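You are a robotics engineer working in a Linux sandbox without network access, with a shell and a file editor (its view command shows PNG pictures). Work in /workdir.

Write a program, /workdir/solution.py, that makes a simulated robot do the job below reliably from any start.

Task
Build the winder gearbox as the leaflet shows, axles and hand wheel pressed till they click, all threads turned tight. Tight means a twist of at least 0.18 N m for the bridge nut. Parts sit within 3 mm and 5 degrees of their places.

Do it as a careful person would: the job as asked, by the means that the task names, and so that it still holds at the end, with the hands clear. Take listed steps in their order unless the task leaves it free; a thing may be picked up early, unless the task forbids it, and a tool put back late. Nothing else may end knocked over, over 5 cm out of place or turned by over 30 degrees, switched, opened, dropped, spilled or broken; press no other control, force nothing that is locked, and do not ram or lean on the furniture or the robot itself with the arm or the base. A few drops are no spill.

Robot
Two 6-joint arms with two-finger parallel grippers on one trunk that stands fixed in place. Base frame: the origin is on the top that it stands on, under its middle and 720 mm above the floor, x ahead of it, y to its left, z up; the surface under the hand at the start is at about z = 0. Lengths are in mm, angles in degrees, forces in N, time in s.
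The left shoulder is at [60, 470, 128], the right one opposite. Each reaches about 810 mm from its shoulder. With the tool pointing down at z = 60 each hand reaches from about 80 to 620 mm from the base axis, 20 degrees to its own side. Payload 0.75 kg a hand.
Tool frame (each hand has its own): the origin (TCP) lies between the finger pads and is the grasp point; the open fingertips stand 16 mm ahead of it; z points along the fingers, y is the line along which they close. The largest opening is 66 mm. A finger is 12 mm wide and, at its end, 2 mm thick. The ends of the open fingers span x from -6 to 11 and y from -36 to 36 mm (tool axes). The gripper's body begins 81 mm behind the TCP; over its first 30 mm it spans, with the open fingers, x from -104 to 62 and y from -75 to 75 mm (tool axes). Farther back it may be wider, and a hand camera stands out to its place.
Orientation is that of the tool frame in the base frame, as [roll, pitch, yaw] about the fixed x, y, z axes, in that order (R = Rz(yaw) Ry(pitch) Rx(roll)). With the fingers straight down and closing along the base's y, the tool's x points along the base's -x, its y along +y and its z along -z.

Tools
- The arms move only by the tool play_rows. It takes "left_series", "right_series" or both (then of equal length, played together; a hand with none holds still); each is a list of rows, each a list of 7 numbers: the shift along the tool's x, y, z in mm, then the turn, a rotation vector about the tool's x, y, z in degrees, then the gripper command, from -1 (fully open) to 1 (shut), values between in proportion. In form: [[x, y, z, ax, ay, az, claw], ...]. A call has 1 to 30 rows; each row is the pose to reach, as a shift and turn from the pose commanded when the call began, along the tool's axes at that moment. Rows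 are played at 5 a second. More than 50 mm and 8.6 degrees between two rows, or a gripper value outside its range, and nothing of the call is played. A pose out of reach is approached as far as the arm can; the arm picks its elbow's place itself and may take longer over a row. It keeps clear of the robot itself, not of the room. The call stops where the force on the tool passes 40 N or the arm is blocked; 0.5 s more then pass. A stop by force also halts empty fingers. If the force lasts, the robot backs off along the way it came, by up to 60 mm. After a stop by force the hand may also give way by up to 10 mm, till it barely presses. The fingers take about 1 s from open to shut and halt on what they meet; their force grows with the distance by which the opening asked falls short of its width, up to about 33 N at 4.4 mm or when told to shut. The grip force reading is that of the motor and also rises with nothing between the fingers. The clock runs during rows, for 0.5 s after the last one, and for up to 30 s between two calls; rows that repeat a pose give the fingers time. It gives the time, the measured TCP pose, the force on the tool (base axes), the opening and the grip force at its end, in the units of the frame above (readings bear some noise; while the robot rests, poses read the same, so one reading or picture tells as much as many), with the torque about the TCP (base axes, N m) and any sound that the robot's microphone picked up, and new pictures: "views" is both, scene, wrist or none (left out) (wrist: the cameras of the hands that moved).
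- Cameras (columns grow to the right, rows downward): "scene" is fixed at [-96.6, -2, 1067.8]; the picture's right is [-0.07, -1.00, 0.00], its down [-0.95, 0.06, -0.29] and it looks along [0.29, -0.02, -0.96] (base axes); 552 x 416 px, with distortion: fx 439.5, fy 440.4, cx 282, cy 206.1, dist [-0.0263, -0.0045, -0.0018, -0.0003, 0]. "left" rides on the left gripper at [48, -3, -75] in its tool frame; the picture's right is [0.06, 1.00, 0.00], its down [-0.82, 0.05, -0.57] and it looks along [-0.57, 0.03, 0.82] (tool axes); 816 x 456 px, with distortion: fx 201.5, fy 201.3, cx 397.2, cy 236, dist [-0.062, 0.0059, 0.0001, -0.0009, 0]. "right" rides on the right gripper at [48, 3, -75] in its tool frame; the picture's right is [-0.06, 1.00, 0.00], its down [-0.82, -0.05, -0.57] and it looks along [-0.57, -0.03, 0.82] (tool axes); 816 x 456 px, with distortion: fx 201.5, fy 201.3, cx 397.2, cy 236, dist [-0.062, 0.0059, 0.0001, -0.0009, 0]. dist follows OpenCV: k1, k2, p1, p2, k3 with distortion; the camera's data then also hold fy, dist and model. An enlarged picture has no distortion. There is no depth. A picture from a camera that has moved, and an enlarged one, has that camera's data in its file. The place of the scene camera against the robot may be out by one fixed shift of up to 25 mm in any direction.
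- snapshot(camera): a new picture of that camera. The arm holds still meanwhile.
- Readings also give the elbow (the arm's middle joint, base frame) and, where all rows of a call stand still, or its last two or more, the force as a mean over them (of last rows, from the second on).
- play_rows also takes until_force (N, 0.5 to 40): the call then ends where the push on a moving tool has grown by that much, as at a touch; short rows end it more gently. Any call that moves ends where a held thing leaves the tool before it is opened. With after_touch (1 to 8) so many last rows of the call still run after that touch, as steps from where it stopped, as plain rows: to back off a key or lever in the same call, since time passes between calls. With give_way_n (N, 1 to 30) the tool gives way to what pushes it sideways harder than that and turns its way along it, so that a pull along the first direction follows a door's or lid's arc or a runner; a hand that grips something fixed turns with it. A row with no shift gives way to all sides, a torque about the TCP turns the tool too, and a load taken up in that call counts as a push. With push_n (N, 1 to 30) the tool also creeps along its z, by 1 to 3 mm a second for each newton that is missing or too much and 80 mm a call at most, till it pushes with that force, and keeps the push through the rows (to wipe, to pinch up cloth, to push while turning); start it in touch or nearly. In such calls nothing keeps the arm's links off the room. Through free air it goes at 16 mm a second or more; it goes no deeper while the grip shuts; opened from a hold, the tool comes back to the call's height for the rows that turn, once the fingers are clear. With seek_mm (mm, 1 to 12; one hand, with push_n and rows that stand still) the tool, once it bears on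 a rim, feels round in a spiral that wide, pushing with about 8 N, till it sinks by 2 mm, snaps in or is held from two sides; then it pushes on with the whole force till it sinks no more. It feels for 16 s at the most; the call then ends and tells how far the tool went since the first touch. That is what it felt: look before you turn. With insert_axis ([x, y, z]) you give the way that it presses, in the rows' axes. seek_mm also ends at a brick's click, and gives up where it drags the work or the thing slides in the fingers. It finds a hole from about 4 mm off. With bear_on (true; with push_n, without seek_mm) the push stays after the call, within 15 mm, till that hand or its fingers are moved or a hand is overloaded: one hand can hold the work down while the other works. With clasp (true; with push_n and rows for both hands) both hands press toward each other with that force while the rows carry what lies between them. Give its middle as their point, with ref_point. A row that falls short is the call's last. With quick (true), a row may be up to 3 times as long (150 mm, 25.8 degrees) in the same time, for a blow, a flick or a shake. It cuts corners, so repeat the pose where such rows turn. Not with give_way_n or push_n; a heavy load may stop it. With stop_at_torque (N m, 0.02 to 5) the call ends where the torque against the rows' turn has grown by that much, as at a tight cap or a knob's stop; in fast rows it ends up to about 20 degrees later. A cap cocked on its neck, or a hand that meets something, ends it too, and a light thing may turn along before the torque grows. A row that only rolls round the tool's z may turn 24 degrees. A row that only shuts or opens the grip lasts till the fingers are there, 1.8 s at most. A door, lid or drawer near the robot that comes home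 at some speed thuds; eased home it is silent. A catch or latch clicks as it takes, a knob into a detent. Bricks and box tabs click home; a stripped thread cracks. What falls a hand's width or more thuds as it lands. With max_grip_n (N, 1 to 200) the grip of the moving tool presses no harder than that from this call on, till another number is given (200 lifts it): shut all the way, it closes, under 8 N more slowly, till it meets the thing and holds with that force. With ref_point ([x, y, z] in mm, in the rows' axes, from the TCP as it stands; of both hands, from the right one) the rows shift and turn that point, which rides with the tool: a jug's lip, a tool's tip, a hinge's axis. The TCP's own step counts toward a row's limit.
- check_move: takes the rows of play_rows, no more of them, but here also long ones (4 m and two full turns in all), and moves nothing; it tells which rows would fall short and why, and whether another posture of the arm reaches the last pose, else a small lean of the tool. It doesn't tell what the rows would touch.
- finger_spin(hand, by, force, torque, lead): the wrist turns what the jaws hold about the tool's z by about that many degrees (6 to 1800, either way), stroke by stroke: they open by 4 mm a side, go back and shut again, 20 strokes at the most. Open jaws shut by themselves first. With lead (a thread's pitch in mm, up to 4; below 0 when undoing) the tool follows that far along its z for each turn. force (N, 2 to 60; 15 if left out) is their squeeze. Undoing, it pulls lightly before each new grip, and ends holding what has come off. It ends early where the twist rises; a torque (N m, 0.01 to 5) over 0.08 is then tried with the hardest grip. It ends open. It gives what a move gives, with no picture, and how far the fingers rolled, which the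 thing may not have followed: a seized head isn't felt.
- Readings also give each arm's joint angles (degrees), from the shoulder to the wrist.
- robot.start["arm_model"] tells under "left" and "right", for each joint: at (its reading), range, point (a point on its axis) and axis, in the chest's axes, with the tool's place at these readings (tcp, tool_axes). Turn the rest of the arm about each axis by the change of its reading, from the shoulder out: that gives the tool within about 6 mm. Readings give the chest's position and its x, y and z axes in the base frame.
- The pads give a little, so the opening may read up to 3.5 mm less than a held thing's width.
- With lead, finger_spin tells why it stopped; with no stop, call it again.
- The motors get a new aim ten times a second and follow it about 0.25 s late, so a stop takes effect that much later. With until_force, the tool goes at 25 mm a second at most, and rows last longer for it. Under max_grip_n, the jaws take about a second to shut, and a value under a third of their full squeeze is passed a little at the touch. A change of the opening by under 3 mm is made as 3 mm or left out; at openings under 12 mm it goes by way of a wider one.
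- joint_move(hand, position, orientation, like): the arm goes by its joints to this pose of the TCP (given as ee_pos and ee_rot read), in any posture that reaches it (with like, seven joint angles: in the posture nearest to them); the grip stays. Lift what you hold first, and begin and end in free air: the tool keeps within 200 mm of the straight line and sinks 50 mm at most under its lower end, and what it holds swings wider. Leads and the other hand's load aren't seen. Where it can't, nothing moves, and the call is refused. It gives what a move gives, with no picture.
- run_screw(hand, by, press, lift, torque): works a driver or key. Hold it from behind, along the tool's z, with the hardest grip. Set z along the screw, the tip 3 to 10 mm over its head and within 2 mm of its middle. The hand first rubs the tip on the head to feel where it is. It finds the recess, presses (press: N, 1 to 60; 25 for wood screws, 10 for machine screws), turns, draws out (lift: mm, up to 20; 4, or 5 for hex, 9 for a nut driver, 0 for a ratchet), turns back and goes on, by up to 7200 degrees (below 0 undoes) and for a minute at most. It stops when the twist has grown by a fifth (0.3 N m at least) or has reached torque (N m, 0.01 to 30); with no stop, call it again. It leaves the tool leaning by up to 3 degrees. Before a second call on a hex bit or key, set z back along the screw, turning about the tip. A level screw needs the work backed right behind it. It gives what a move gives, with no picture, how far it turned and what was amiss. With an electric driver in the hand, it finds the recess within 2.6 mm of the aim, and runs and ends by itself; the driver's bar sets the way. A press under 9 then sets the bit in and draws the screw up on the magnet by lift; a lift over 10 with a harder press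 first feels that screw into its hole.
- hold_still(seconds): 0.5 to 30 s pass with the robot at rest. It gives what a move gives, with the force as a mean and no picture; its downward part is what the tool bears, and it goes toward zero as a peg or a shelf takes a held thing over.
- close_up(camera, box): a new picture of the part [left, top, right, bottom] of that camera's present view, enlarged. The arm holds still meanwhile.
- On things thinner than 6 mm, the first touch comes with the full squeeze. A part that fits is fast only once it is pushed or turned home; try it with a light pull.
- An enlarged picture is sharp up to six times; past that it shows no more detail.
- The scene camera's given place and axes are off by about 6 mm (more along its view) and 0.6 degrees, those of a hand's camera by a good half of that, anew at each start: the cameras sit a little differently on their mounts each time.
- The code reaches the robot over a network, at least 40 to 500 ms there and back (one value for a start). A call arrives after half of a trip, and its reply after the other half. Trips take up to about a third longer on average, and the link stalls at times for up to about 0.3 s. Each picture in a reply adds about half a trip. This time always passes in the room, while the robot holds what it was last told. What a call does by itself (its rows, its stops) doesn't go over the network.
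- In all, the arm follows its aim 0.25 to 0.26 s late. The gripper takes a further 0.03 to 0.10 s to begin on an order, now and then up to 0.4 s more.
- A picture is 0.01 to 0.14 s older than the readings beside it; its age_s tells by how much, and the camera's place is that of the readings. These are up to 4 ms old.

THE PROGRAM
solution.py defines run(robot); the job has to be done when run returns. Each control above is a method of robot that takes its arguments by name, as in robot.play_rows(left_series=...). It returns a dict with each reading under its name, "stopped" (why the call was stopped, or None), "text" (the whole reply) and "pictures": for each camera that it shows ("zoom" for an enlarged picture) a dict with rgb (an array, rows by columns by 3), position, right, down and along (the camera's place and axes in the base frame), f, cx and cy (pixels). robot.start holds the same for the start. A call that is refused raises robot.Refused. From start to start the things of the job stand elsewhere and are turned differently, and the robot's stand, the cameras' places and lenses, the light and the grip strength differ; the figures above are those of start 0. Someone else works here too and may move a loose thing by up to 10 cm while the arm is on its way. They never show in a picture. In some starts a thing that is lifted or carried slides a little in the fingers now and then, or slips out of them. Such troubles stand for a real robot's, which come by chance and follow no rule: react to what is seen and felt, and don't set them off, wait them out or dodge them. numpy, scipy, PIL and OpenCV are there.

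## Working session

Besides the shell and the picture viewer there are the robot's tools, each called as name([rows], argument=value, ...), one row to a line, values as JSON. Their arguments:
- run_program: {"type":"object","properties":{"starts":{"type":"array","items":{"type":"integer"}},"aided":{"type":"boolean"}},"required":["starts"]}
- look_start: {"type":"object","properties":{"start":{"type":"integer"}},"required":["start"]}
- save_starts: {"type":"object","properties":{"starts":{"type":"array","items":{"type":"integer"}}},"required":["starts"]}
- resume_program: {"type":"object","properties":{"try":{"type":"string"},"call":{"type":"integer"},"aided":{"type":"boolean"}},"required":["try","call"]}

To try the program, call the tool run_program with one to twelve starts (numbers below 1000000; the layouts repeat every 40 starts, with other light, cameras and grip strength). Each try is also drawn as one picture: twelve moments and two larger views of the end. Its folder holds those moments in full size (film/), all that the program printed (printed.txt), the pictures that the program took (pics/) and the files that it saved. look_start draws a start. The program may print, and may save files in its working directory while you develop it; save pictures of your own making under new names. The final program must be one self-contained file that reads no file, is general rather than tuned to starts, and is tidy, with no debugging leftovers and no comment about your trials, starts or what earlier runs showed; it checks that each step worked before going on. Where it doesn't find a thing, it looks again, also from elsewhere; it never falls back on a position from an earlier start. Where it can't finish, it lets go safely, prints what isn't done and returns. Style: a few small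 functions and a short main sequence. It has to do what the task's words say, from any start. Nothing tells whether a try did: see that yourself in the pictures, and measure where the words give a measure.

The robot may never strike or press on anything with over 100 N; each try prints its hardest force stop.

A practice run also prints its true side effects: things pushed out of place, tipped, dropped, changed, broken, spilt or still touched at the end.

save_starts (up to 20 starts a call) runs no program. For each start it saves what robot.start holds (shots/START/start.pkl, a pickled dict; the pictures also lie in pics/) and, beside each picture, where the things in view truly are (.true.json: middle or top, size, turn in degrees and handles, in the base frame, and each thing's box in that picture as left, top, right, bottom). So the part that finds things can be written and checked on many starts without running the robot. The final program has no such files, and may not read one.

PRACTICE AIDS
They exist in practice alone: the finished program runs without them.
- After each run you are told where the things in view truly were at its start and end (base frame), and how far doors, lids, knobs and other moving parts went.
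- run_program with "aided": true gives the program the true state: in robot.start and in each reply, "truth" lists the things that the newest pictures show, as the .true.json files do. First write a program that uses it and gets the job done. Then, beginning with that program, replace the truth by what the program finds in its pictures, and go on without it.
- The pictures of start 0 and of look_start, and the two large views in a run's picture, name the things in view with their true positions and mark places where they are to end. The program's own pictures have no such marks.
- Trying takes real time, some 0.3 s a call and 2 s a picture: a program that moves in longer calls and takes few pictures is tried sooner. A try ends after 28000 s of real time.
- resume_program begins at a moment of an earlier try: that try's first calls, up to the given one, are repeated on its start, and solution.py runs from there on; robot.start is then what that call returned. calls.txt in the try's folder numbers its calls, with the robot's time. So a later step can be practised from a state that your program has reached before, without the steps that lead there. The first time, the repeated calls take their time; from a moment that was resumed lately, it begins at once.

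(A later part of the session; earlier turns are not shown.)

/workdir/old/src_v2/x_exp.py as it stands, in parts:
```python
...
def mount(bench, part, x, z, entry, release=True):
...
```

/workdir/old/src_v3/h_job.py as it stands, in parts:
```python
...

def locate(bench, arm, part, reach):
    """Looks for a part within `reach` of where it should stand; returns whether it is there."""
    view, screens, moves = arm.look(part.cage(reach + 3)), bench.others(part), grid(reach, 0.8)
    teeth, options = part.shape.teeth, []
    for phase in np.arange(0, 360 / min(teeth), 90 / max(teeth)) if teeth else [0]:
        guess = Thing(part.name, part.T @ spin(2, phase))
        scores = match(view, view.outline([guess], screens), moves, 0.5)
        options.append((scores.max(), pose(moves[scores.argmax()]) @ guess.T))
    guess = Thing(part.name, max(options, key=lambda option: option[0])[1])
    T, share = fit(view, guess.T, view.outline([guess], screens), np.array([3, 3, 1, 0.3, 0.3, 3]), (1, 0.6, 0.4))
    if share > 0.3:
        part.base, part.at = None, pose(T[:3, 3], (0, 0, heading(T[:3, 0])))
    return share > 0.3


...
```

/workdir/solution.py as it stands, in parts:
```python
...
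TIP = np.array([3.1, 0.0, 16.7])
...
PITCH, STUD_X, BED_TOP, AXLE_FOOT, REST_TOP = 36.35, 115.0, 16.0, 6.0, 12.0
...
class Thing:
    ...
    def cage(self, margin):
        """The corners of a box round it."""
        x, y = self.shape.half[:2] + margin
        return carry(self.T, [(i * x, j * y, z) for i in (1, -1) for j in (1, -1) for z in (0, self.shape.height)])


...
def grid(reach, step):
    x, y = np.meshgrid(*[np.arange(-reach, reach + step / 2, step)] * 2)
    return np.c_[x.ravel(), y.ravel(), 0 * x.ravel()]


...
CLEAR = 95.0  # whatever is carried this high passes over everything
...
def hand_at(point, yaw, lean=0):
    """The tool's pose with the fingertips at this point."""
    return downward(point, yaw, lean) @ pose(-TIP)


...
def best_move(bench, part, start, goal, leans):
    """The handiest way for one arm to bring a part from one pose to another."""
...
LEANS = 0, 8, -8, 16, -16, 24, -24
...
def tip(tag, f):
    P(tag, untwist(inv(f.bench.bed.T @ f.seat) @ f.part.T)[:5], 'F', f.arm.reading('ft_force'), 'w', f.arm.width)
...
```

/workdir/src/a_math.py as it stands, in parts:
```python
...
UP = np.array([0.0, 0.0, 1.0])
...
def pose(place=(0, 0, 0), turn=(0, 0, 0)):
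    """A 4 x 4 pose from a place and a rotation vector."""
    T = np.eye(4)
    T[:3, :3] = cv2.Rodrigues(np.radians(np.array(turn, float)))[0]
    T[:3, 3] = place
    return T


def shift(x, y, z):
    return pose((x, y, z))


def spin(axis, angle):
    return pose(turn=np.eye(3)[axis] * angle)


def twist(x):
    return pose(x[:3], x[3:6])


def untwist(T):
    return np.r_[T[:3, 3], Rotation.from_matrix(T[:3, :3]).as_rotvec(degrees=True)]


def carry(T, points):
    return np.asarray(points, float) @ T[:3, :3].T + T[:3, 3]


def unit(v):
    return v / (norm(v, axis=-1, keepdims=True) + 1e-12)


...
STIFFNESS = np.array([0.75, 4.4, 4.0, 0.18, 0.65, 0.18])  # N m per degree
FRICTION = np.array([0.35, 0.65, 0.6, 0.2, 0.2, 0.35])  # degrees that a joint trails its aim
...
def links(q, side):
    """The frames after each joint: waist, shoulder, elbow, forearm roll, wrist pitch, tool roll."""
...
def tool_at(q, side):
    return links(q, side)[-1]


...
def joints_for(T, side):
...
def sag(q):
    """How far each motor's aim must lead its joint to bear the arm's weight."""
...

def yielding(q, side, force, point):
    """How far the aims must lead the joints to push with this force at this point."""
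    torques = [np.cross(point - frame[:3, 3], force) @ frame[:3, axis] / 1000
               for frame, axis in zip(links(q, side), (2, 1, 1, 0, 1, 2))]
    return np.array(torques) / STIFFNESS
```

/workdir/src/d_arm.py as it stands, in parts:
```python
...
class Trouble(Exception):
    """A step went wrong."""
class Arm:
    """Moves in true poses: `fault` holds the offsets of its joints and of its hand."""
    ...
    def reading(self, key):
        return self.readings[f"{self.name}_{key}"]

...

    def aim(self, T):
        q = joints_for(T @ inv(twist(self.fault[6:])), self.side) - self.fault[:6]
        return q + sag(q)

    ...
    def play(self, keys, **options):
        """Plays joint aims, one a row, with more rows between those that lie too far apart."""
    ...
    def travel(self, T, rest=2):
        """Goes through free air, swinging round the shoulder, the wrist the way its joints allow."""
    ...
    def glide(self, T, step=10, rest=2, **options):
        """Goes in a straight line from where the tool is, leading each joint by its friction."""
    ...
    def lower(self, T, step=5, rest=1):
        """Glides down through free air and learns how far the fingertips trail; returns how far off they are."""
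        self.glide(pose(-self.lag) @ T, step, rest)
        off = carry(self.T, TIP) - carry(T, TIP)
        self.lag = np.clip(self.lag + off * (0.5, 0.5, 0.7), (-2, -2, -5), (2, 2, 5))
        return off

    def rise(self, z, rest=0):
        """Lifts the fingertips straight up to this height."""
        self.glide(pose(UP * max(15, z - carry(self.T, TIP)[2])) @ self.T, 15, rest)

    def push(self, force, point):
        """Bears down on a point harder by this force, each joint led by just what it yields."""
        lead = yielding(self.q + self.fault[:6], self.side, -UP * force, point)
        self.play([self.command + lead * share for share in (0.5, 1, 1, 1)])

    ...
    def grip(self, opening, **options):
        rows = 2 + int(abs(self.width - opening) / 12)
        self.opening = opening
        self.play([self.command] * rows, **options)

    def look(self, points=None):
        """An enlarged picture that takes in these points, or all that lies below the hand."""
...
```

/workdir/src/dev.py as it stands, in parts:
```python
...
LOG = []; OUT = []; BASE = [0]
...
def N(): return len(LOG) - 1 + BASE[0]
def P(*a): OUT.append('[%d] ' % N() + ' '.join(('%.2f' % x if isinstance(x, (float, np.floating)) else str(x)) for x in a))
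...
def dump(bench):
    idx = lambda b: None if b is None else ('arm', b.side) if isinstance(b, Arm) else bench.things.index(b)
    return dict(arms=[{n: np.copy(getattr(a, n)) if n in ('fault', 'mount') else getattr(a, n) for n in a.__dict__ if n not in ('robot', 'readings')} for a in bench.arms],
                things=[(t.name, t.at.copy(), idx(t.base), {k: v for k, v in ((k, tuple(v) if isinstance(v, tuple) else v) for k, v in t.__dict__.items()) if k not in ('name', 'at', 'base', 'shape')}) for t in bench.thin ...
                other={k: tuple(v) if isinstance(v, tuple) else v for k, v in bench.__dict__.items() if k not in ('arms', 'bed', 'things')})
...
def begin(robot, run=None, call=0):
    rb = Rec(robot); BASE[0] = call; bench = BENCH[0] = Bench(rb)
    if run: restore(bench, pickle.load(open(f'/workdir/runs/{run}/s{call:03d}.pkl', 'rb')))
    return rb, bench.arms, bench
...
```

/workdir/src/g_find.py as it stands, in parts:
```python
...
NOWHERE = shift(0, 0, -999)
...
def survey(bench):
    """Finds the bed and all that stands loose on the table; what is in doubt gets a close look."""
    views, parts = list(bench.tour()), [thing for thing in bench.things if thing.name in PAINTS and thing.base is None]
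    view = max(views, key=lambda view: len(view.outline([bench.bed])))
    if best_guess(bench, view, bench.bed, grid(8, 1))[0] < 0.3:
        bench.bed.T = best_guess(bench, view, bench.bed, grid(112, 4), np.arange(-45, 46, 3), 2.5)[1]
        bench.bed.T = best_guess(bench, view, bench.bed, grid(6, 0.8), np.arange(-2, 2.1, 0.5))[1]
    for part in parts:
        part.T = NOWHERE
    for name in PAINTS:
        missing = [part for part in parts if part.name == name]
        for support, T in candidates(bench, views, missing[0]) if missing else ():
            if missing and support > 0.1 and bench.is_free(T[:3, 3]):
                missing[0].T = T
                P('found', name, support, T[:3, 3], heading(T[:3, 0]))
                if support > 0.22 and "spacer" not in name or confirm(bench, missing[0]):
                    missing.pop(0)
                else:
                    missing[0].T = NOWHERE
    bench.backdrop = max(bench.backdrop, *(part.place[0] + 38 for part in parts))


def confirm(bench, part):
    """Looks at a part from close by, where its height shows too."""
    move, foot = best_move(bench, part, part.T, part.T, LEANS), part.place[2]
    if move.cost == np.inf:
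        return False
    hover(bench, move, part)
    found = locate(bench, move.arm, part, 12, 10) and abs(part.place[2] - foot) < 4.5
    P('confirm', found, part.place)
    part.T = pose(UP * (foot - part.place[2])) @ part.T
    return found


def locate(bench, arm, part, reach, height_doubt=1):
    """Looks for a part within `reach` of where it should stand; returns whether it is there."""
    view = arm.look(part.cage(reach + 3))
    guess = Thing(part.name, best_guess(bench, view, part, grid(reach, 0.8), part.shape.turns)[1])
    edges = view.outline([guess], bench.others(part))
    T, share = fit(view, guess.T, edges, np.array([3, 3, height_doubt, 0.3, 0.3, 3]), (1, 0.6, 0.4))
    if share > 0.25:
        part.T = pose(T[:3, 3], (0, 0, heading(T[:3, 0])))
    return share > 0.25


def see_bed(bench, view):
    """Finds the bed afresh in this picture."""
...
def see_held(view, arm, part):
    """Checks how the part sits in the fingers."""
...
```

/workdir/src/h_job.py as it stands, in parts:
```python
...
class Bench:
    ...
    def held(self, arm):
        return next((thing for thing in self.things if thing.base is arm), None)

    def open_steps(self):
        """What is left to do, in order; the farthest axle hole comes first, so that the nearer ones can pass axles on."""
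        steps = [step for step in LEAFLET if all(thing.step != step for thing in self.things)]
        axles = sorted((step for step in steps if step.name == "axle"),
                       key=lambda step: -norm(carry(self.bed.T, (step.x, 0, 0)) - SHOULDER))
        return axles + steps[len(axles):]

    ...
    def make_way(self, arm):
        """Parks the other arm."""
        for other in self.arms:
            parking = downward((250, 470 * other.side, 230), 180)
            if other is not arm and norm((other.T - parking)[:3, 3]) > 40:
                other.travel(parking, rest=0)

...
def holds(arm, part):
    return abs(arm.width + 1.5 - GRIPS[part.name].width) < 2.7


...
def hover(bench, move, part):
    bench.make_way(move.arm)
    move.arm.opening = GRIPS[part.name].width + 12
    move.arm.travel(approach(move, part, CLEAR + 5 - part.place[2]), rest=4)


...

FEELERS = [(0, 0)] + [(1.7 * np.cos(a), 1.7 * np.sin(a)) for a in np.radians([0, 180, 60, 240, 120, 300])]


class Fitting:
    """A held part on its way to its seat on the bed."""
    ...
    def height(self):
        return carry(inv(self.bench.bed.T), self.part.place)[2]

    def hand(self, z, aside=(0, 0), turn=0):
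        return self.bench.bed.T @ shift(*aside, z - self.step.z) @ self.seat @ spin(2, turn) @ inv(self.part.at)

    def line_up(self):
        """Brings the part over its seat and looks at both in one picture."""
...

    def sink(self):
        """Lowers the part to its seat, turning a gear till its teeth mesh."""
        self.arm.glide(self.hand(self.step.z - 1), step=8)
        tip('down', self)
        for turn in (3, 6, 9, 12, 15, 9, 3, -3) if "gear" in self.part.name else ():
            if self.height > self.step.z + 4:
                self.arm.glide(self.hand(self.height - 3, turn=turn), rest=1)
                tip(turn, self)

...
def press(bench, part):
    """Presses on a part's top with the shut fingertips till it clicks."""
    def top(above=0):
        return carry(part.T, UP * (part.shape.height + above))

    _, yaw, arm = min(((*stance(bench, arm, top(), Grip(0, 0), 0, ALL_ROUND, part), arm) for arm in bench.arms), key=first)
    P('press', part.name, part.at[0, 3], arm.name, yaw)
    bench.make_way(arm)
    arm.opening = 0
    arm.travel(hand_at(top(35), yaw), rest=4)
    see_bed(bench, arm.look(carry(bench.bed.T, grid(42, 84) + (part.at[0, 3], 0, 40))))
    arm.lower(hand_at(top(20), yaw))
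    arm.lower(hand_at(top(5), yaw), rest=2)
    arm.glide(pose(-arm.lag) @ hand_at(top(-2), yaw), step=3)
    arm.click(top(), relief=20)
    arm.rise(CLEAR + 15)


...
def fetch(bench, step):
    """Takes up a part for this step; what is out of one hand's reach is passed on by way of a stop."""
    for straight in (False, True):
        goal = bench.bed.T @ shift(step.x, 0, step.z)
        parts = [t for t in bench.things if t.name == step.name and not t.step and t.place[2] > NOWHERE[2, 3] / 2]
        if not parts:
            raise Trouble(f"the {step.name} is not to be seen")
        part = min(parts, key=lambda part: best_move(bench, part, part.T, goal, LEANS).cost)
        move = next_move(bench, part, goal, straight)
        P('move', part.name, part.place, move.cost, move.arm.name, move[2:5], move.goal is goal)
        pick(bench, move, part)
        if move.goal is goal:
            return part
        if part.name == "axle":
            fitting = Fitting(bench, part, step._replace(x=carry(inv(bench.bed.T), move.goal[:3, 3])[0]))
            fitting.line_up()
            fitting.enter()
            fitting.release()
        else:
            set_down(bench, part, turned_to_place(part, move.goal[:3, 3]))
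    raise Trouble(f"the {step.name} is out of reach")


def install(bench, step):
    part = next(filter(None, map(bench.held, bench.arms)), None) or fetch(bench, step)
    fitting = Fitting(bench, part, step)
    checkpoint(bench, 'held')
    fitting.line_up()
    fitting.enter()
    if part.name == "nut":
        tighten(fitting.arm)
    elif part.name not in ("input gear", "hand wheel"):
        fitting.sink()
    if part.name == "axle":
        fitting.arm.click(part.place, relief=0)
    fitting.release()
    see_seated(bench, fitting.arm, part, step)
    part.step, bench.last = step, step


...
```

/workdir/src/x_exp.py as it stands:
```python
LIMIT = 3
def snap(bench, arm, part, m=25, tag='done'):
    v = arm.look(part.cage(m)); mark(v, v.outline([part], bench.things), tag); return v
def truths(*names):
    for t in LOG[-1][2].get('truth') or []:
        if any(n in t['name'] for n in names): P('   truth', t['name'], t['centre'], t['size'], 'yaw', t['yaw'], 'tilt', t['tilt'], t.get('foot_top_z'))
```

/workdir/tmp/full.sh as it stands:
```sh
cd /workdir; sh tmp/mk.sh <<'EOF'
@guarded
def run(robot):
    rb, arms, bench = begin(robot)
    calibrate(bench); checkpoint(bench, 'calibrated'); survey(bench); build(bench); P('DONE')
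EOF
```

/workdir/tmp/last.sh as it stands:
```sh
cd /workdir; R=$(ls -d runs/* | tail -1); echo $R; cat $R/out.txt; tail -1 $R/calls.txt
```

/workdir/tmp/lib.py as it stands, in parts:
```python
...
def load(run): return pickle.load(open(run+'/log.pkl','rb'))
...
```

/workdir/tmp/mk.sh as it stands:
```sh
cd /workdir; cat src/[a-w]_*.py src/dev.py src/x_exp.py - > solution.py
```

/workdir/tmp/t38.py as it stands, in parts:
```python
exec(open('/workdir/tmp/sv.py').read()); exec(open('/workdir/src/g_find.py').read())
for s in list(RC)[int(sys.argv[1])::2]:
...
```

View /workdir/tmp/a.png

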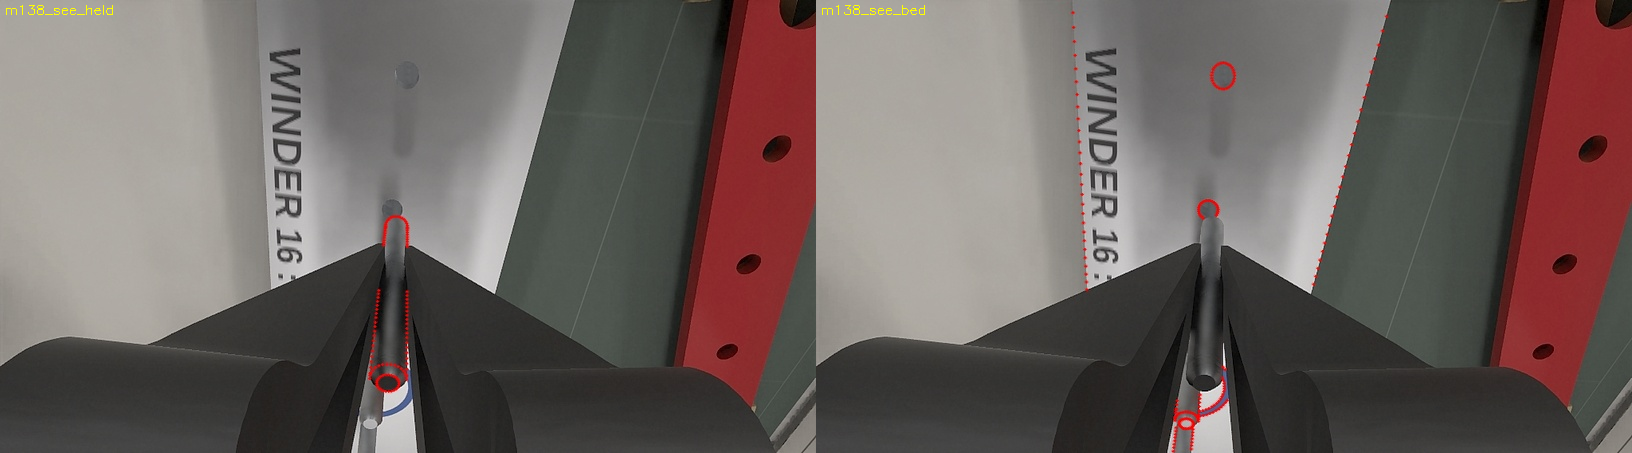

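```bash
cd /workdir; sh tmp/mk.sh <<'EOF'
def axle_truth():
    return [(t['centre'],t['tilt']) for t in LOG[-1][2].get('truth') or [] if 'axle' in t['name'] and t['centre'][2]>39]
def peck(f, aside):
    arm, entry = f.arm, f.step.entry
    off = arm.lower(f.hand(entry + 5, aside), rest=2)
    o=[]; pushed=False
    for _ in range(7):
        before = f.height
        goal = pose(-arm.lag) @ f.hand(min(before - 3.5, entry-1), aside) if before > entry + 2 else pose(-UP*(3+max(0,arm.lag[2]))) @ arm.T
        arm.glide(goal, step=2)
        e=untwist(inv(f.bench.bed.T @ f.seat) @ f.part.T)
        o.append('(%.1f %.1f %.1f F%.0f)'%(e[0],e[1],f.height-entry,arm.reading('ft_force')[2]))
        if f.height < entry - 4: break
        if f.height > before - 0.8 and f.height < entry + 3:
            if pushed: break
            before=f.height; arm.glide(arm.T,rest=0); arm.push(12, f.part.place); pushed=True
            e=untwist(inv(f.bench.bed.T @ f.seat) @ f.part.T)
            o.append('PUSH(%.1f %.1f %.1f F%.0f)'%(e[0],e[1],f.height-entry,arm.reading('ft_force')[2]))
    P('peck', np.array(aside), off, 'IN' if f.height<entry-4 else 'no', ' '.join(o), axle_truth())
    arm.glide(pose(UP*8)@arm.T, step=4, rest=0)
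    arm.glide(f.hand(entry + 18, aside), rest=1)
@guarded
def run(robot):
    rb, arms, bench = begin(robot, '036_start12', 135)
    f=Fitting(bench, bench.held(arms[0]), bench.open_steps()[0]); f.line_up()
    for a in [(0,0),(0,0),(0,0),(0.8,0),(0,0.8),(-0.8,0),(0,-0.8),(1.5,0),(0,1.5),(-1.5,0),(0,-1.5),(3,0),(0,3),(-3,0),(0,-3),(0,0),(0,0)]: peck(f,a)
EOF
```

```text
(no output)
```

resume_program(try="036_start12", call=135, aided=true)

```text
start 12: the program ran to its end; ended at 433 s after 123 calls; force stops 0; side effects: gb axle2 is still touched; picture: runs/037_start12/film.png
truly, at the start (base frame, mm): gearbox bed middle [203.0, 41.0, 39.0], turned -93.0 degrees; short spacer middle [227.0, 352.0, 4.0], turned -31.0 degrees; medium spacer middle [185.0, 319.0, 9.0], turned -103.0 degrees; long spacer middle [279.0, 286.0, 13.0], turned -163.0 degrees; input gear middle [115.0, -162.0, 34.0], turned 7.0 degrees; double gear middle [256.0, -194.0, 9.0], turned -90.0 degrees; double gear middle [341.0, -147.0, 9.0], turned 163.0 degrees; double gear middle [92.0, -233.0, 9.0], turned 129.0 degrees; output gear middle [296.0, -334.0, 10.0], turned 96.0 degrees; pillar middle [255.0, 319.0, 24.0], turned 118.0 degrees; pillar middle [125.0, 371.0, 24.0], turned 141.0 degrees; gearbox bridge middle [319.0, 32.0, 15.0], turned -74.0 degrees; gear axle middle [336.0, 380.0, 38.0], turned -90.0 degrees; gear axle middle [336.0, 342.0, 38.0], turned -90.0 degrees; gear axle middle [336.0, 304.0, 38.0], turned -90.0 degrees; gear axle middle [335.0, 266.0, 38.0], turned -90.0 degrees
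truly, at the end (base frame, mm): gearbox bed middle [203.0, 41.0, 39.0], turned -93.0 degrees; short spacer middle [227.0, 352.0, 4.0], turned -31.0 degrees; medium spacer middle [185.0, 319.0, 9.0], turned -103.0 degrees; long spacer middle [279.0, 286.0, 13.0], turned -163.0 degrees; input gear middle [115.0, -162.0, 34.0], turned 7.0 degrees; double gear middle [256.0, -194.0, 9.0], turned -90.0 degrees; double gear middle [341.0, -147.0, 9.0], turned 163.0 degrees; double gear middle [92.0, -233.0, 9.0], turned 129.0 degrees; output gear middle [296.0, -334.0, 10.0], turned 96.0 degrees; pillar middle [255.0, 319.0, 24.0], turned 118.0 degrees; pillar middle [125.0, 371.0, 24.0], turned 141.0 degrees; gearbox bridge middle [319.0, 32.0, 15.0], turned -74.0 degrees; gear axle middle [336.0, 381.0, 38.0], turned -91.0 degrees; gear axle middle [336.0, 343.0, 38.0], turned -91.0 degrees; gear axle middle [203.0, 40.0, 68.0], turned -133.0 degrees; gear axle middle [201.0, 5.0, 38.0], turned -121.0 degrees
```

```bash
cd /workdir; sh tmp/last.sh | cut -c1-260
```

```text
runs/037_start12
[138]   fit see_held 113 0.82 [-0.18 -0.13  0.03  0.  ]
[138]   fit see_held 113 0.88 [-0.18 -0.12 -0.05  0.  ]
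[138] held [0.75 0.59] [0.02 0.01 0.  ] [-0.22  0.02 -0.03]
[138]   fit see_bed 204 0.77 [ 0.39 -0.05  0.   -0.03]
[141] peck [0 0] [0.66 0.63 1.14] IN (0.1 0.8 -1.0 F3) (-0.0 0.4 -4.0 F3) [([203.0, 41.0, 44.0], 0)]
[147] peck [0 0] [-0.66  0.58 -1.16] IN (-0.9 -0.5 0.2 F3) (-0.0 0.3 -3.3 F3) (0.1 0.5 -6.0 F4) [([203.0, 42.0, 42.0], 0)]
[153] peck [0 0] [-0.26  0.05  0.23] IN (-0.1 0.8 -1.1 F2) (0.1 0.6 -3.8 F2) (0.2 0.6 -5.9 F4) [([203.0, 42.0, 42.0], 0)]
[162] peck [0.8 0. ] [-0.29  0.41 -1.27] no (-2.6 -3.0 1.1 F0) (-3.2 -3.3 0.0 F5) (-3.2 -3.3 0.0 F10) PUSH(-2.6 -3.2 0.0 F12) (-2.5 -3.3 0.0 F8) [([204.0, 37.0, 48.0], 1)]
[168] peck [0.  0.8] [-0.17 -1.72 -0.27] IN (0.9 -0.7 -0.5 F3) (0.4 -0.3 -1.7 F7) (0.5 0.2 -5.1 F4) [([203.0, 42.0, 43.0], 1)]
[176] peck [-0.8  0. ] [-0.58  1.19  1.13] IN (-0.7 -1.1 0.2 F3) (-0.9 -1.5 -0.2 F9) PUSH(0.5 0.4 -4.4 F4) (0.3 0.6 -8.6 F4) [([203.0, 42.0, 40.0], 1)]
[184] peck [ 0.  -0.8] [ 0.77 -0.04 -0.77] no (-1.6 -1.2 0.3 F3) (-1.5 -0.9 -0.1 F10) PUSH(-1.1 -1.0 -0.1 F12) (-1.1 -0.9 -0.1 F10) [([203.0, 40.0, 48.0], 1)]
[190] peck [1.5 0. ] [0.05 0.32 0.27] IN (-0.7 -0.6 -0.4 F3) (-0.2 -0.2 -3.4 F4) (0.0 0.3 -7.1 F3) [([203.0, 41.0, 41.0], 0)]
[196] peck [0.  1.5] [-0.23 -0.88  0.84] IN (1.3 -0.9 -0.4 F4) (0.8 0.3 -2.9 F3) (0.9 0.2 -4.7 F3) [([203.0, 42.0, 43.0], 1)]
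[202] peck [-1.5  0. ] [ 0.59 -0.7  -0.64] IN (1.6 0.2 -0.1 F3) (1.1 0.4 -3.2 F3) (1.2 0.5 -4.8 F3) [([203.0, 43.0, 44.0], 3)]
[211] peck [ 0.  -1.5] [0.16 1.57 0.52] no (-1.2 -0.5 0.5 F1) (-2.0 -1.7 -0.4 F7) (-2.0 -1.7 -0.4 F10) PUSH(-1.6 -1.1 -0.4 F6) (-1.6 -1.1 -0.4 F9) [([203.0, 40.0, 48.0], 3)]
[219] peck [3 0] [-0.12 -0.02 -0.23] no (-2.9 -1.2 -0.2 F6) (-2.9 -1.2 -0.2 F8) PUSH(-3.1 -1.6 -0.2 F9) (-3.1 -1.6 -0.2 F10) [([203.0, 38.0, 48.0], 3)]
[227] peck [0 3] [ 1.29 -1.03 -0.57] no (2.6 -3.0 -0.1 F4) (2.6 -3.0 -0.1 F8) PUSH(2.8 -2.8 -0.2 F13) (2.7 -2.9 -0.2 F10) [([207.0, 42.0, 48.0], 2)]
[233] peck [-3  0] [-0.45  0.86 -0.47] IN (0.7 -0.6 1.7 F-1) (1.4 0.3 -1.7 F3) (1.1 0.6 -4.6 F4) [([203.0, 43.0, 44.0], 2)]
[242] peck [ 0 -3] [-0.43  0.36 -0.19] no (-3.3 0.8 0.7 F1) (-4.3 -0.2 -0.3 F11) (-4.6 -0.5 -0.3 F10) PUSH(-4.7 -0.9 -0.4 F9) (-4.7 -0.9 -0.4 F10) [([201.0, 37.0, 48.0], 2)]
[251] peck [0 0] [0.17 0.51 0.92] no (-2.8 -1.5 1.0 F2) (-3.1 -1.9 -0.2 F9) (-3.0 -2.0 -0.2 F10) PUSH(-2.6 -1.7 -0.2 F11) (-2.5 -1.6 -0.2 F9) [([203.0, 39.0, 48.0], 2)]
[256] peck [0 0] [2.03 0.03 0.53] IN (0.3 -0.6 -1.3 F5) (0.4 -0.0 -6.2 F2) [([203.0, 41.0, 42.0], 1)]
[258] ===== end t 432.70
258 432.7 s play_rows
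```

```bash
cd /workdir; cat >> src/dev.py <<'EOF'
GL=[]; _glide=Arm.glide
def glide(self, T, step=10, rest=2, **o):
    q0=self.q; c0=self.command; goal=self.aim(T)
    try: _glide(self, T, step, rest, **o)
    finally: GL.append(dict(n=N(), side=self.side, q0=q0, c0=c0, goal=goal, c=self.command, q=self.q, step=step, rest=rest, F=self.reading('ft_force'))); pickle.dump(GL, open('gl.pkl','wb'))
Arm.glide=glide
EOF
cat > tmp/t42.py <<'EOF'
for f in ('a_math',): exec(open(f'/workdir/src/{f}.py').read())
import pickle,sys
np.set_printoptions(suppress=True, linewidth=200, precision=2)
def ee(r,n): return pose(r[n+'_ee_pos'],Rotation.from_euler('xyz',r[n+'_ee_rot'],degrees=True).as_rotvec(degrees=True))
L=pickle.load(open('runs/037_start12/log.pkl','rb'))
cmd=pickle.load(open('runs/036_start12/s135.pkl','rb'))['arms'][0]['command']; T=tool_at(cmd,1); q0=joints_for(ee(L[0][2],'left'),1)
for i,(n,k,r) in enumerate(L):
    if n!='play_rows': continue
    T=T@twist(np.array(k['left_series'][-1][:6])); c=joints_for(T,1); q=joints_for(ee(r,'left'),1)
    if i+135 in (139,140,141,156,157,158,159,160,245,246,247,248,249,163,164,165,166,167,168): print(i+135,len(k['left_series']),'moved',(q-q0)[:5],'asked',(c-sag(q)-q0)[:5],'left',(c-sag(q)-q)[:5])
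    q0=q
EOF
python3 tmp/t42.py
```

```text
139 5 moved [-0.4   0.91  0.9   0.46 -2.06] asked [-0.79  1.8   1.29  0.48 -2.24] left [-0.39  0.9   0.38  0.01 -0.19]
140 6 moved [-0.04  0.7   0.35 -0.25 -0.77] asked [-0.3   1.44  0.9  -0.38 -1.25] left [-0.26  0.74  0.55 -0.13 -0.48]
141 4 moved [ 0.02  0.3   0.13 -0.   -0.43] asked [-0.    0.93  0.89  0.   -0.77] left [-0.02  0.63  0.76  0.01 -0.34]
156 5 moved [-0.04  1.25  1.25  0.05 -2.31] asked [-0.25  2.13  1.18  0.24 -2.  ] left [-0.21  0.88 -0.06  0.19  0.31]
157 5 moved [ 0.04  0.74 -0.69  0.07 -0.18] asked [-0.08  1.31 -0.9   0.13 -0.47] left [-0.11  0.56 -0.21  0.07 -0.3 ]
158 4 moved [ 0.01  0.05  0.15 -0.07 -0.39] asked [-0.    0.88  0.85  0.   -0.67] left [-0.01  0.83  0.7   0.07 -0.29]
159 4 moved [0. 0. 0. 0. 0.] asked [-0.    0.88  0.85  0.   -0.67] left [-0.    0.88  0.85  0.   -0.67]
160 1 moved [-0.04 -0.02 -0.02  0.14  0.41] asked [-0. -0. -0. -0. -0.] left [ 0.04  0.01  0.02 -0.14 -0.42]
163 2 moved [-0.03 -0.19 -1.56  0.11  2.04] asked [-0.   -1.23 -1.29 -0.01  1.47] left [ 0.03 -1.04  0.28 -0.12 -0.57]
164 3 moved [-0.02 -1.4   0.61 -0.23  1.07] asked [-0.15 -2.19  1.3  -0.3   0.96] left [-0.13 -0.79  0.69 -0.06 -0.11]
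165 5 moved [ 0.08  1.02  0.91 -0.02 -2.25] asked [ 0.31  1.51  1.53  0.26 -2.35] left [ 0.23  0.48  0.62  0.27 -0.1 ]
166 5 moved [ 0.04  0.    1.09  0.2  -1.15] asked [ 0.2   0.67  1.35  0.29 -1.12] left [0.15 0.67 0.26 0.1  0.04]
167 4 moved [-0.01  0.05  0.15 -0.14 -0.26] asked [-0.    0.88  0.85  0.   -0.68] left [ 0.01  0.83  0.7   0.14 -0.41]
168 4 moved [-0.02  0.18  0.41 -0.01 -0.59] asked [-0.    0.88  0.84  0.   -0.68] left [ 0.02  0.7   0.43  0.01 -0.08]
245 5 moved [ 0.42  1.02  1.19  0.01 -2.12] asked [ 0.64  1.98  1.21  0.16 -1.97] left [0.22 0.96 0.02 0.14 0.15]
246 6 moved [-0.16  0.65 -0.05 -0.04 -1.01] asked [-0.5   1.5  -0.36  0.13 -0.88] left [-0.35  0.85 -0.31  0.17  0.13]
247 4 moved [-0.    0.02  0.22  0.03 -0.46] asked [-0.    0.88  0.85  0.   -0.68] left [ 0.    0.86  0.63 -0.03 -0.21]
248 4 moved [-0.02 -0.09  0.16  0.07 -0.19] asked [-0.    0.88  0.85  0.   -0.68] left [ 0.02  0.97  0.69 -0.07 -0.49]
249 1 moved [ 0.   -0.02  0.    0.03  0.11] asked [-0. -0. -0. -0. -0.] left [-0.    0.02 -0.01 -0.03 -0.11]
```

```bash
cd /workdir; cat > tmp/peck.txt <<'EOF'
def axle_truth():
    return [(t['centre'],t['tilt']) for t in LOG[-1][2].get('truth') or [] if 'axle' in t['name'] and t['centre'][2]>39]
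def levers(q, side, point):
    return np.array([np.cross(frame[:3, axis], point - frame[:3, 3]) for frame, axis in zip(links(q, side), (2, 1, 1, 0, 1, 2))]) * np.pi / 180
def centre(arm, part, target):
    o=[]; rest=arm.q+sag(arm.q); boost=np.zeros(2); last=None
    for k in range(8):
        J=levers(arm.q+arm.fault[:6], arm.side, part.place)[[1,3,4]]
        turn=np.linalg.solve(J.T, target-part.place); mm=turn[1:]*norm(J[1:],axis=1)
        o.append('(%.1f %.1f)'%tuple(mm))
        if norm(mm)<0.5: break
        q=arm.q; aims=rest.copy(); act=abs(mm)>0.3
        if last is not None: boost=np.where(abs(q[3:5]-last)<0.05, boost+0.07, 0)*act
        aims[3:5]=(q+sag(q))[3:5]+act*(turn[1:]+np.sign(turn[1:])*(LEAD+boost)); last=q[3:5]
        arm.play([aims]*2)
    return o, turn[0], norm(J[0])
LEAD=np.array([0.1,0.1])
def peck(f, aside):
    arm, entry = f.arm, f.step.entry
    off = arm.lower(f.hand(entry + 5, aside), rest=2)
    target=carry(f.hand(entry, aside)@f.part.at,(0,0,0))
    o,turn,lever=centre(arm,f.part,target)
    q0=arm.q; base=q0+sag(q0); 
    def e(): return '(%.1f %.1f %.1f F%.0f)'%(*(f.part.place-target),arm.reading('ft_force')[2])
    dip=turn+5/lever
    arm.play([base]+[base+np.eye(6)[1]*a for a in np.linspace(0.4,0.75+dip,6)]+[base+np.eye(6)[1]*(0.75+dip)])
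    P('peck', np.array(aside), off, ' '.join(o), 'IN' if f.height<entry-2.5 else 'no', e(), (arm.q-q0)[:5], axle_truth())
    arm.glide(pose(UP*8)@arm.T, step=4, rest=0)
    arm.glide(f.hand(entry + 18, aside), rest=1)
EOF
(cat tmp/peck.txt; cat <<'EOF'
@guarded
def run(robot):
    rb, arms, bench = begin(robot, '036_start12', 135)
    f=Fitting(bench, bench.held(arms[0]), bench.open_steps()[0]); f.line_up()
    for a in [(0,0)]*6+[(0,10)]*6+[(1.5,0),(0,1.5),(-1.5,0),(0,-1.5)]: peck(f,a)
EOF
) | sh tmp/mk.sh
```

```text
(no output)
```

resume_program(try="036_start12", call=135, aided=true)

```text
start 12: the program ran to its end; ended at 415 s after 115 calls; force stops 0; side effects: gb axle2 is still touched; picture: runs/038_start12/film.png
truly, at the start (base frame, mm): gearbox bed middle [203.0, 41.0, 39.0], turned -93.0 degrees; short spacer middle [227.0, 352.0, 4.0], turned -31.0 degrees; medium spacer middle [185.0, 319.0, 9.0], turned -103.0 degrees; long spacer middle [279.0, 286.0, 13.0], turned -163.0 degrees; input gear middle [115.0, -162.0, 34.0], turned 7.0 degrees; double gear middle [256.0, -194.0, 9.0], turned -90.0 degrees; double gear middle [341.0, -147.0, 9.0], turned 163.0 degrees; double gear middle [92.0, -233.0, 9.0], turned 129.0 degrees; output gear middle [296.0, -334.0, 10.0], turned 96.0 degrees; pillar middle [255.0, 319.0, 24.0], turned 118.0 degrees; pillar middle [125.0, 371.0, 24.0], turned 141.0 degrees; gearbox bridge middle [319.0, 32.0, 15.0], turned -74.0 degrees; gear axle middle [336.0, 380.0, 38.0], turned -90.0 degrees; gear axle middle [336.0, 342.0, 38.0], turned -90.0 degrees; gear axle middle [336.0, 304.0, 38.0], turned -90.0 degrees; gear axle middle [335.0, 266.0, 38.0], turned -90.0 degrees
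truly, at the end (base frame, mm): gearbox bed middle [203.0, 41.0, 39.0], turned -93.0 degrees; short spacer middle [227.0, 352.0, 4.0], turned -31.0 degrees; medium spacer middle [185.0, 319.0, 9.0], turned -103.0 degrees; long spacer middle [279.0, 286.0, 13.0], turned -163.0 degrees; input gear middle [115.0, -162.0, 34.0], turned 7.0 degrees; double gear middle [256.0, -194.0, 9.0], turned -90.0 degrees; double gear middle [341.0, -147.0, 9.0], turned 163.0 degrees; double gear middle [92.0, -233.0, 9.0], turned 129.0 degrees; output gear middle [296.0, -334.0, 10.0], turned 96.0 degrees; pillar middle [255.0, 319.0, 24.0], turned 118.0 degrees; pillar middle [125.0, 371.0, 24.0], turned 141.0 degrees; gearbox bridge middle [319.0, 32.0, 15.0], turned -74.0 degrees; gear axle middle [336.0, 381.0, 38.0], turned -91.0 degrees; gear axle middle [336.0, 343.0, 38.0], turned -91.0 degrees; gear axle middle [202.0, 41.0, 68.0], turned -131.0 degrees; gear axle middle [201.0, 5.0, 38.0], turned -121.0 degrees
```

```bash
cd /workdir; sh tmp/last.sh | cut -c1-260 | tail -n +6
```

```text
[145] peck [0 0] [0.66 0.63 1.15] (-0.9 -1.8) (0.3 -1.9) (0.1 -1.6) (-0.0 -0.9) (-0.1 -0.8) (-0.1 -0.3) IN (-0.1 0.8 -3.7 F3) [ 0.01  1.45 -0.08  0.01 -0.02] [([203.0, 41.0, 44.0], 0)]
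[154] peck [0 0] [-0.05 -0.   -0.45] (0.1 -1.2) (-0.2 -0.7) (-0.1 -0.7) (-0.2 -0.5) (-0.1 -0.5) (-0.0 -0.5) IN (-0.3 0.8 -3.9 F2) [ 0.    1.1   0.03 -0.02 -0.18] [([203.0, 42.0, 44.0], 0)]
[158] peck [0 0] [ 0.08 -0.64 -0.75] (0.1 -0.4) IN (-0.4 0.9 -5.8 F-0) [-0.04  1.41 -0.22  0.08  0.04] [([203.0, 42.0, 42.0], 0)]
[164] peck [0 0] [-0.34 -0.73  1.14] (0.6 -0.9) (0.2 -0.8) (0.1 -0.2) IN (-0.3 1.0 -4.2 F1) [ 0.    1.42 -0.02  0.01 -0.04] [([203.0, 42.0, 44.0], 0)]
[173] peck [0 0] [-0.53  0.41 -0.97] (0.4 -1.5) (0.1 -1.0) (0.2 -0.7) (0.2 -0.7) (0.3 -0.5) (0.2 -0.4) IN (-0.2 1.0 -4.5 F2) [-0.02  1.13  0.    0.12 -0.12] [([203.0, 42.0, 43.0], 1)]
[177] peck [0 0] [ 0.28 -1.35  0.35] (0.1 0.1) no (0.1 -0.6 0.2 F7) [-0.02  0.88 -0.37  0.06  0.32] [([203.0, 40.0, 48.0], 1)]
[189] peck [ 0 10] [-0.42  1.6  -1.66] (-0.1 -2.5) (-0.5 -1.1) (-0.4 -1.0) (0.6 -0.3) (0.2 1.0) (0.1 0.8) (0.1 0.7) (0.2 0.5) no (-0.4 1.2 0.0 F7) [-0.01  0.81 -0.39  0.04  0.31] [([213.0, 42.0, 48.0], 1)]
[194] peck [ 0 10] [-0.12  0.42  1.73] (-0.1 -1.9) (-0.2 -0.3) no (0.1 1.1 0.1 F6) [ 0.03  0.8  -0.03  0.01  0.17] [([213.0, 41.0, 48.0], 1)]
[198] peck [ 0 10] [ 0.   -1.15 -0.76] (0.4 0.1) no (-0.6 0.8 -0.1 F6) [ 0.01  0.67 -0.2   0.01  0.48] [([212.0, 41.0, 48.0], 1)]
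[210] peck [ 0 10] [ 0.06  0.1  -0.03] (-0.1 -1.3) (-0.2 0.7) (-0.2 0.7) (-0.2 0.7) (-0.2 0.6) (-0.4 -1.8) (-0.3 -0.8) (-0.3 -0.6) no (0.2 0.4 -0.1 F8) [ 0.03  0.79 -0.17 -0.06  0.14] [([213.0, 41.0, 48.0], 1)]
[215] peck [ 0 10] [ 0.11 -1.73 -0.05] (0.5 0.5) (0.2 -0.3) no (-0.5 0.2 0.0 F8) [-0.    0.83 -0.08 -0.03  0.1 ] [([213.0, 40.0, 48.0], 1)]
[221] peck [ 0 10] [-0.12  1.12  0.83] (-0.3 -2.4) (-0.4 -0.4) (-0.4 0.1) no (0.5 -0.8 -0.3 F7) [ 0.01  0.97 -0.12 -0.07 -0.09] [([213.0, 40.0, 48.0], 1)]
[228] peck [1.5 0. ] [0.97 0.33 0.57] (-1.2 -1.3) (-0.1 -1.3) (-0.4 -0.7) (-0.2 -0.4) no (0.1 0.9 -0.3 F6) [ 0.01  0.94 -0.18  0.01  0.29] [([203.0, 40.0, 48.0], 1)]
[237] peck [0.  1.5] [ 1.56  1.32 -0.36] (-1.9 -1.9) (-0.1 -1.4) (-0.1 -0.7) (-0.3 -0.7) (-0.3 -0.4) (-0.4 0.2) no (0.3 0.5 -0.4 F8) [-0.    0.65  0.17  0.02 -0.09] [([205.0, 41.0, 48.0], 1)]
[242] peck [-1.5  0. ] [-2.19 -1.22 -0.45] (2.5 -0.6) (0.3 -0.2) IN (-0.4 0.3 -4.9 F0) [ 0.01  1.27 -0.08  0.01 -0.15] [([203.0, 42.0, 43.0], 2)]
[248] peck [ 0.  -1.5] [-0.73  1.27 -0.18] (0.4 -2.6) (0.0 1.1) (-0.1 0.3) no (0.6 -0.9 -0.5 F6) [ 0.08  0.87 -0.42 -0.08  0.31] [([202.0, 40.0, 48.0], 3)]
[250] ===== end t 415.40
250 415.4 s play_rows
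```

```bash
cd /workdir; cp -r src old/src_v4; python3 - <<'EOF'
import re
def sub(f,a,b):
    s=open(f).read(); assert s.count(a)==1,(f,a,s.count(a)); open(f,'w').write(s.replace(a,b))
s=open('src/a_math.py').read()
s=s[:s.index('def yielding')]+'''def levers(q, side, point):
    """Which way and how far this point moves for a degree of each joint."""
    return np.radians([np.cross(frame[:3, axis], point - frame[:3, 3])
                       for frame, axis in zip(links(q, side), (2, 1, 1, 0, 1, 2))])
'''
open('src/a_math.py','w').write(s)
sub('src/d_arm.py','''        lead = yielding(self.q + self.fault[:6], self.side, -UP * force, point)
''','''        lead = np.degrees(self.levers(point)) @ UP * -force / 1000 / STIFFNESS
''')
sub('src/d_arm.py','''    def aim(self, T):''','''    def levers(self, point):
        return levers(self.q + self.fault[:6], self.side, point)

    def aim(self, T):''')
sub('src/d_arm.py','''    def rise(self, z''','''    def dip(self, point, target, depth):
        """Aims a point of the tool at the target by the wrist alone, then sinks it past it by the shoulder alone.

        The joints stick and slip, so the fewer of them move, the truer is the way."""
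        aims = self.q + sag(self.q)
        for _ in range(8):
            place = carry(self.T, point)
            ways = self.levers(place)[[1, 3, 4]]
            drop, *turns = np.linalg.solve(ways.T, target - place)
            off = np.abs(turns) * norm(ways[1:], axis=1)
            P('  centre', off * np.sign(turns))
            if norm(off) < 0.6:
                break
            aims = aims + np.r_[0, 0, 0, (turns + 0.1 * np.sign(turns)) * (off > 0.3), 0]
            self.play([aims] * 2)
        leads = np.r_[0, np.linspace(0.4, FRICTION[1] + drop + depth / norm(ways[0]), 7)]
        self.play([self.q + sag(self.q) + (0, lead, 0, 0, 0, 0) for lead in leads])

    def rise(self, z''')
sub('src/d_arm.py','''learns how far the fingertips trail; returns how far off they are."""''','''learns how far the fingertips trail."""''')
sub('src/d_arm.py','''(2, 2, 5))
        return off
''','''(2, 2, 5))
''')
s=open('src/h_job.py').read()
a,b=s.index('    def hand(self, z'),s.index('    def sink(self)')
s=s[:a]+'''    def hand(self, z, turn=0):
        return self.bench.bed.T @ shift(0, 0, z - self.step.z) @ self.seat @ spin(2, turn) @ inv(self.part.at)

    def line_up(self):
        """Holds the part over its seat and looks at both in one picture."""
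        arm, part, bed = self.arm, self.part, self.bench.bed
        arm.glide(self.hand(self.step.entry + 18), step=12, rest=4)
        if part.name in LIGHTLY_HELD:
            arm.grip(0, max_grip_n=3)
        if not holds(arm, part):
            raise Trouble(f"the {part.name} has slipped")
        view = arm.look(np.vstack([part.cage(6), carry(bed.T, grid(42, 84) + (self.step.x, 0, BED_TOP))]))
        see_held(view, arm, part)
        see_bed(self.bench, view)

    def enter(self):
        """Starts the part on its pin or in its hole, feeling round if it does not go at once."""
        arm, part, entry = self.arm, self.part, self.step.entry
        self.bench.make_way(arm)
        arm.travel(self.hand(max(CLEAR, entry + 34)), rest=0)
        for aside in FEELERS:
            self.line_up()
            arm.lower(self.hand(entry + 5) @ shift(*aside, 0), rest=2)
            arm.dip(part.at[:3, 3], carry(self.hand(entry) @ shift(*aside, 0), part.at[:3, 3]), 7)
            if part.name in LIGHTLY_HELD:
                see_held(arm.look(part.cage(12)), arm, part)
            tip('enter', self)
            if self.height < entry - 3.5:
                return
        raise Trouble(f"the {part.name} does not go on")

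'''+s[b:]
s=s.replace('''FEELERS = [(0, 0)] + [(1.7 * np.cos(a), 1.7 * np.sin(a)) for a in np.radians([0, 180, 60, 240, 120, 300])]
''','''FEELERS = (0, 0), (0, 0), (1.3, 0), (-1.3, 0), (0, 1.3), (0, -1.3), (2.5, 0), (-2.5, 0)
LIGHTLY_HELD = "input gear", "hand wheel"  # these go on the one axle that cannot be pressed again once they are on
''')
s=s.replace('''            fitting.line_up()
            fitting.enter()''','''            fitting.enter()''').replace('''    fitting.line_up()
    fitting.enter()''','''    fitting.enter()''').replace('''part.name not in ("input gear", "hand wheel"):''','''part.name not in LIGHTLY_HELD:''')
s=s.replace('''    arm.lower(hand_at(top(5), yaw), rest=2)
    arm.glide(pose(-arm.lag) @ hand_at(top(-2), yaw), step=3)
''','''    arm.lower(hand_at(top(5), yaw), rest=2)
    arm.dip(TIP, top(), 3)
''')
open('src/h_job.py','w').write(s)
s=open('src/g_find.py').read()
a,b=s.index('def confirm'),s.index('def locate')
s=s[:a]+'''def confirm(bench, part):
    """Looks at a part from close by and from two sides, which shows whether it has the right height."""
    move, rays, top = best_move(bench, part, part.T, part.T, LEANS), [], part.place[2] + part.shape.height
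    if move.cost == np.inf:
        return False
    arm, inward = move.arm, np.array([250, 300 * move.arm.side, 0]) - part.place
    hover(bench, move, part)
    for aside in (0, 90 * np.sign(inward @ arm.T[:3, 1])):
        if aside:
            arm.glide(pose(unit(inward) * 20) @ arm.T @ shift(0, aside, 0), step=25, rest=4)
        if not locate(bench, arm, part, 12):
            return False
        rays.append((carry(arm.T, arm.mount[:3, 3]), part.place + UP * part.shape.height))
    (eye, seen), (other_eye, other_seen) = rays
    along = np.linalg.lstsq(np.c_[seen - eye, other_eye - other_seen], other_eye - eye, rcond=None)[0][0]
    meeting = eye + along * (seen - eye)
    P('confirm', meeting - UP * top)
    part.T = pose(meeting - UP * part.shape.height - part.place) @ part.T
    return abs(meeting[2] - top) < 4.5


'''+s[b:]
s=s.replace('def locate(bench, arm, part, reach, height_doubt=1):','def locate(bench, arm, part, reach):').replace('[3, 3, height_doubt, 0.3','[3, 3, 1, 0.3')
s=s.replace('''    for part in parts:
        part.T = NOWHERE
    for name''','''    if any(map(bench.held, bench.arms)):
        return
    for part in parts:
        part.T = NOWHERE
    for name''')
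open('src/g_find.py','w').write(s)
EOF
sh tmp/full.sh; python3 -c "exec(open('solution.py').read())"
```

```text
(no output)
```

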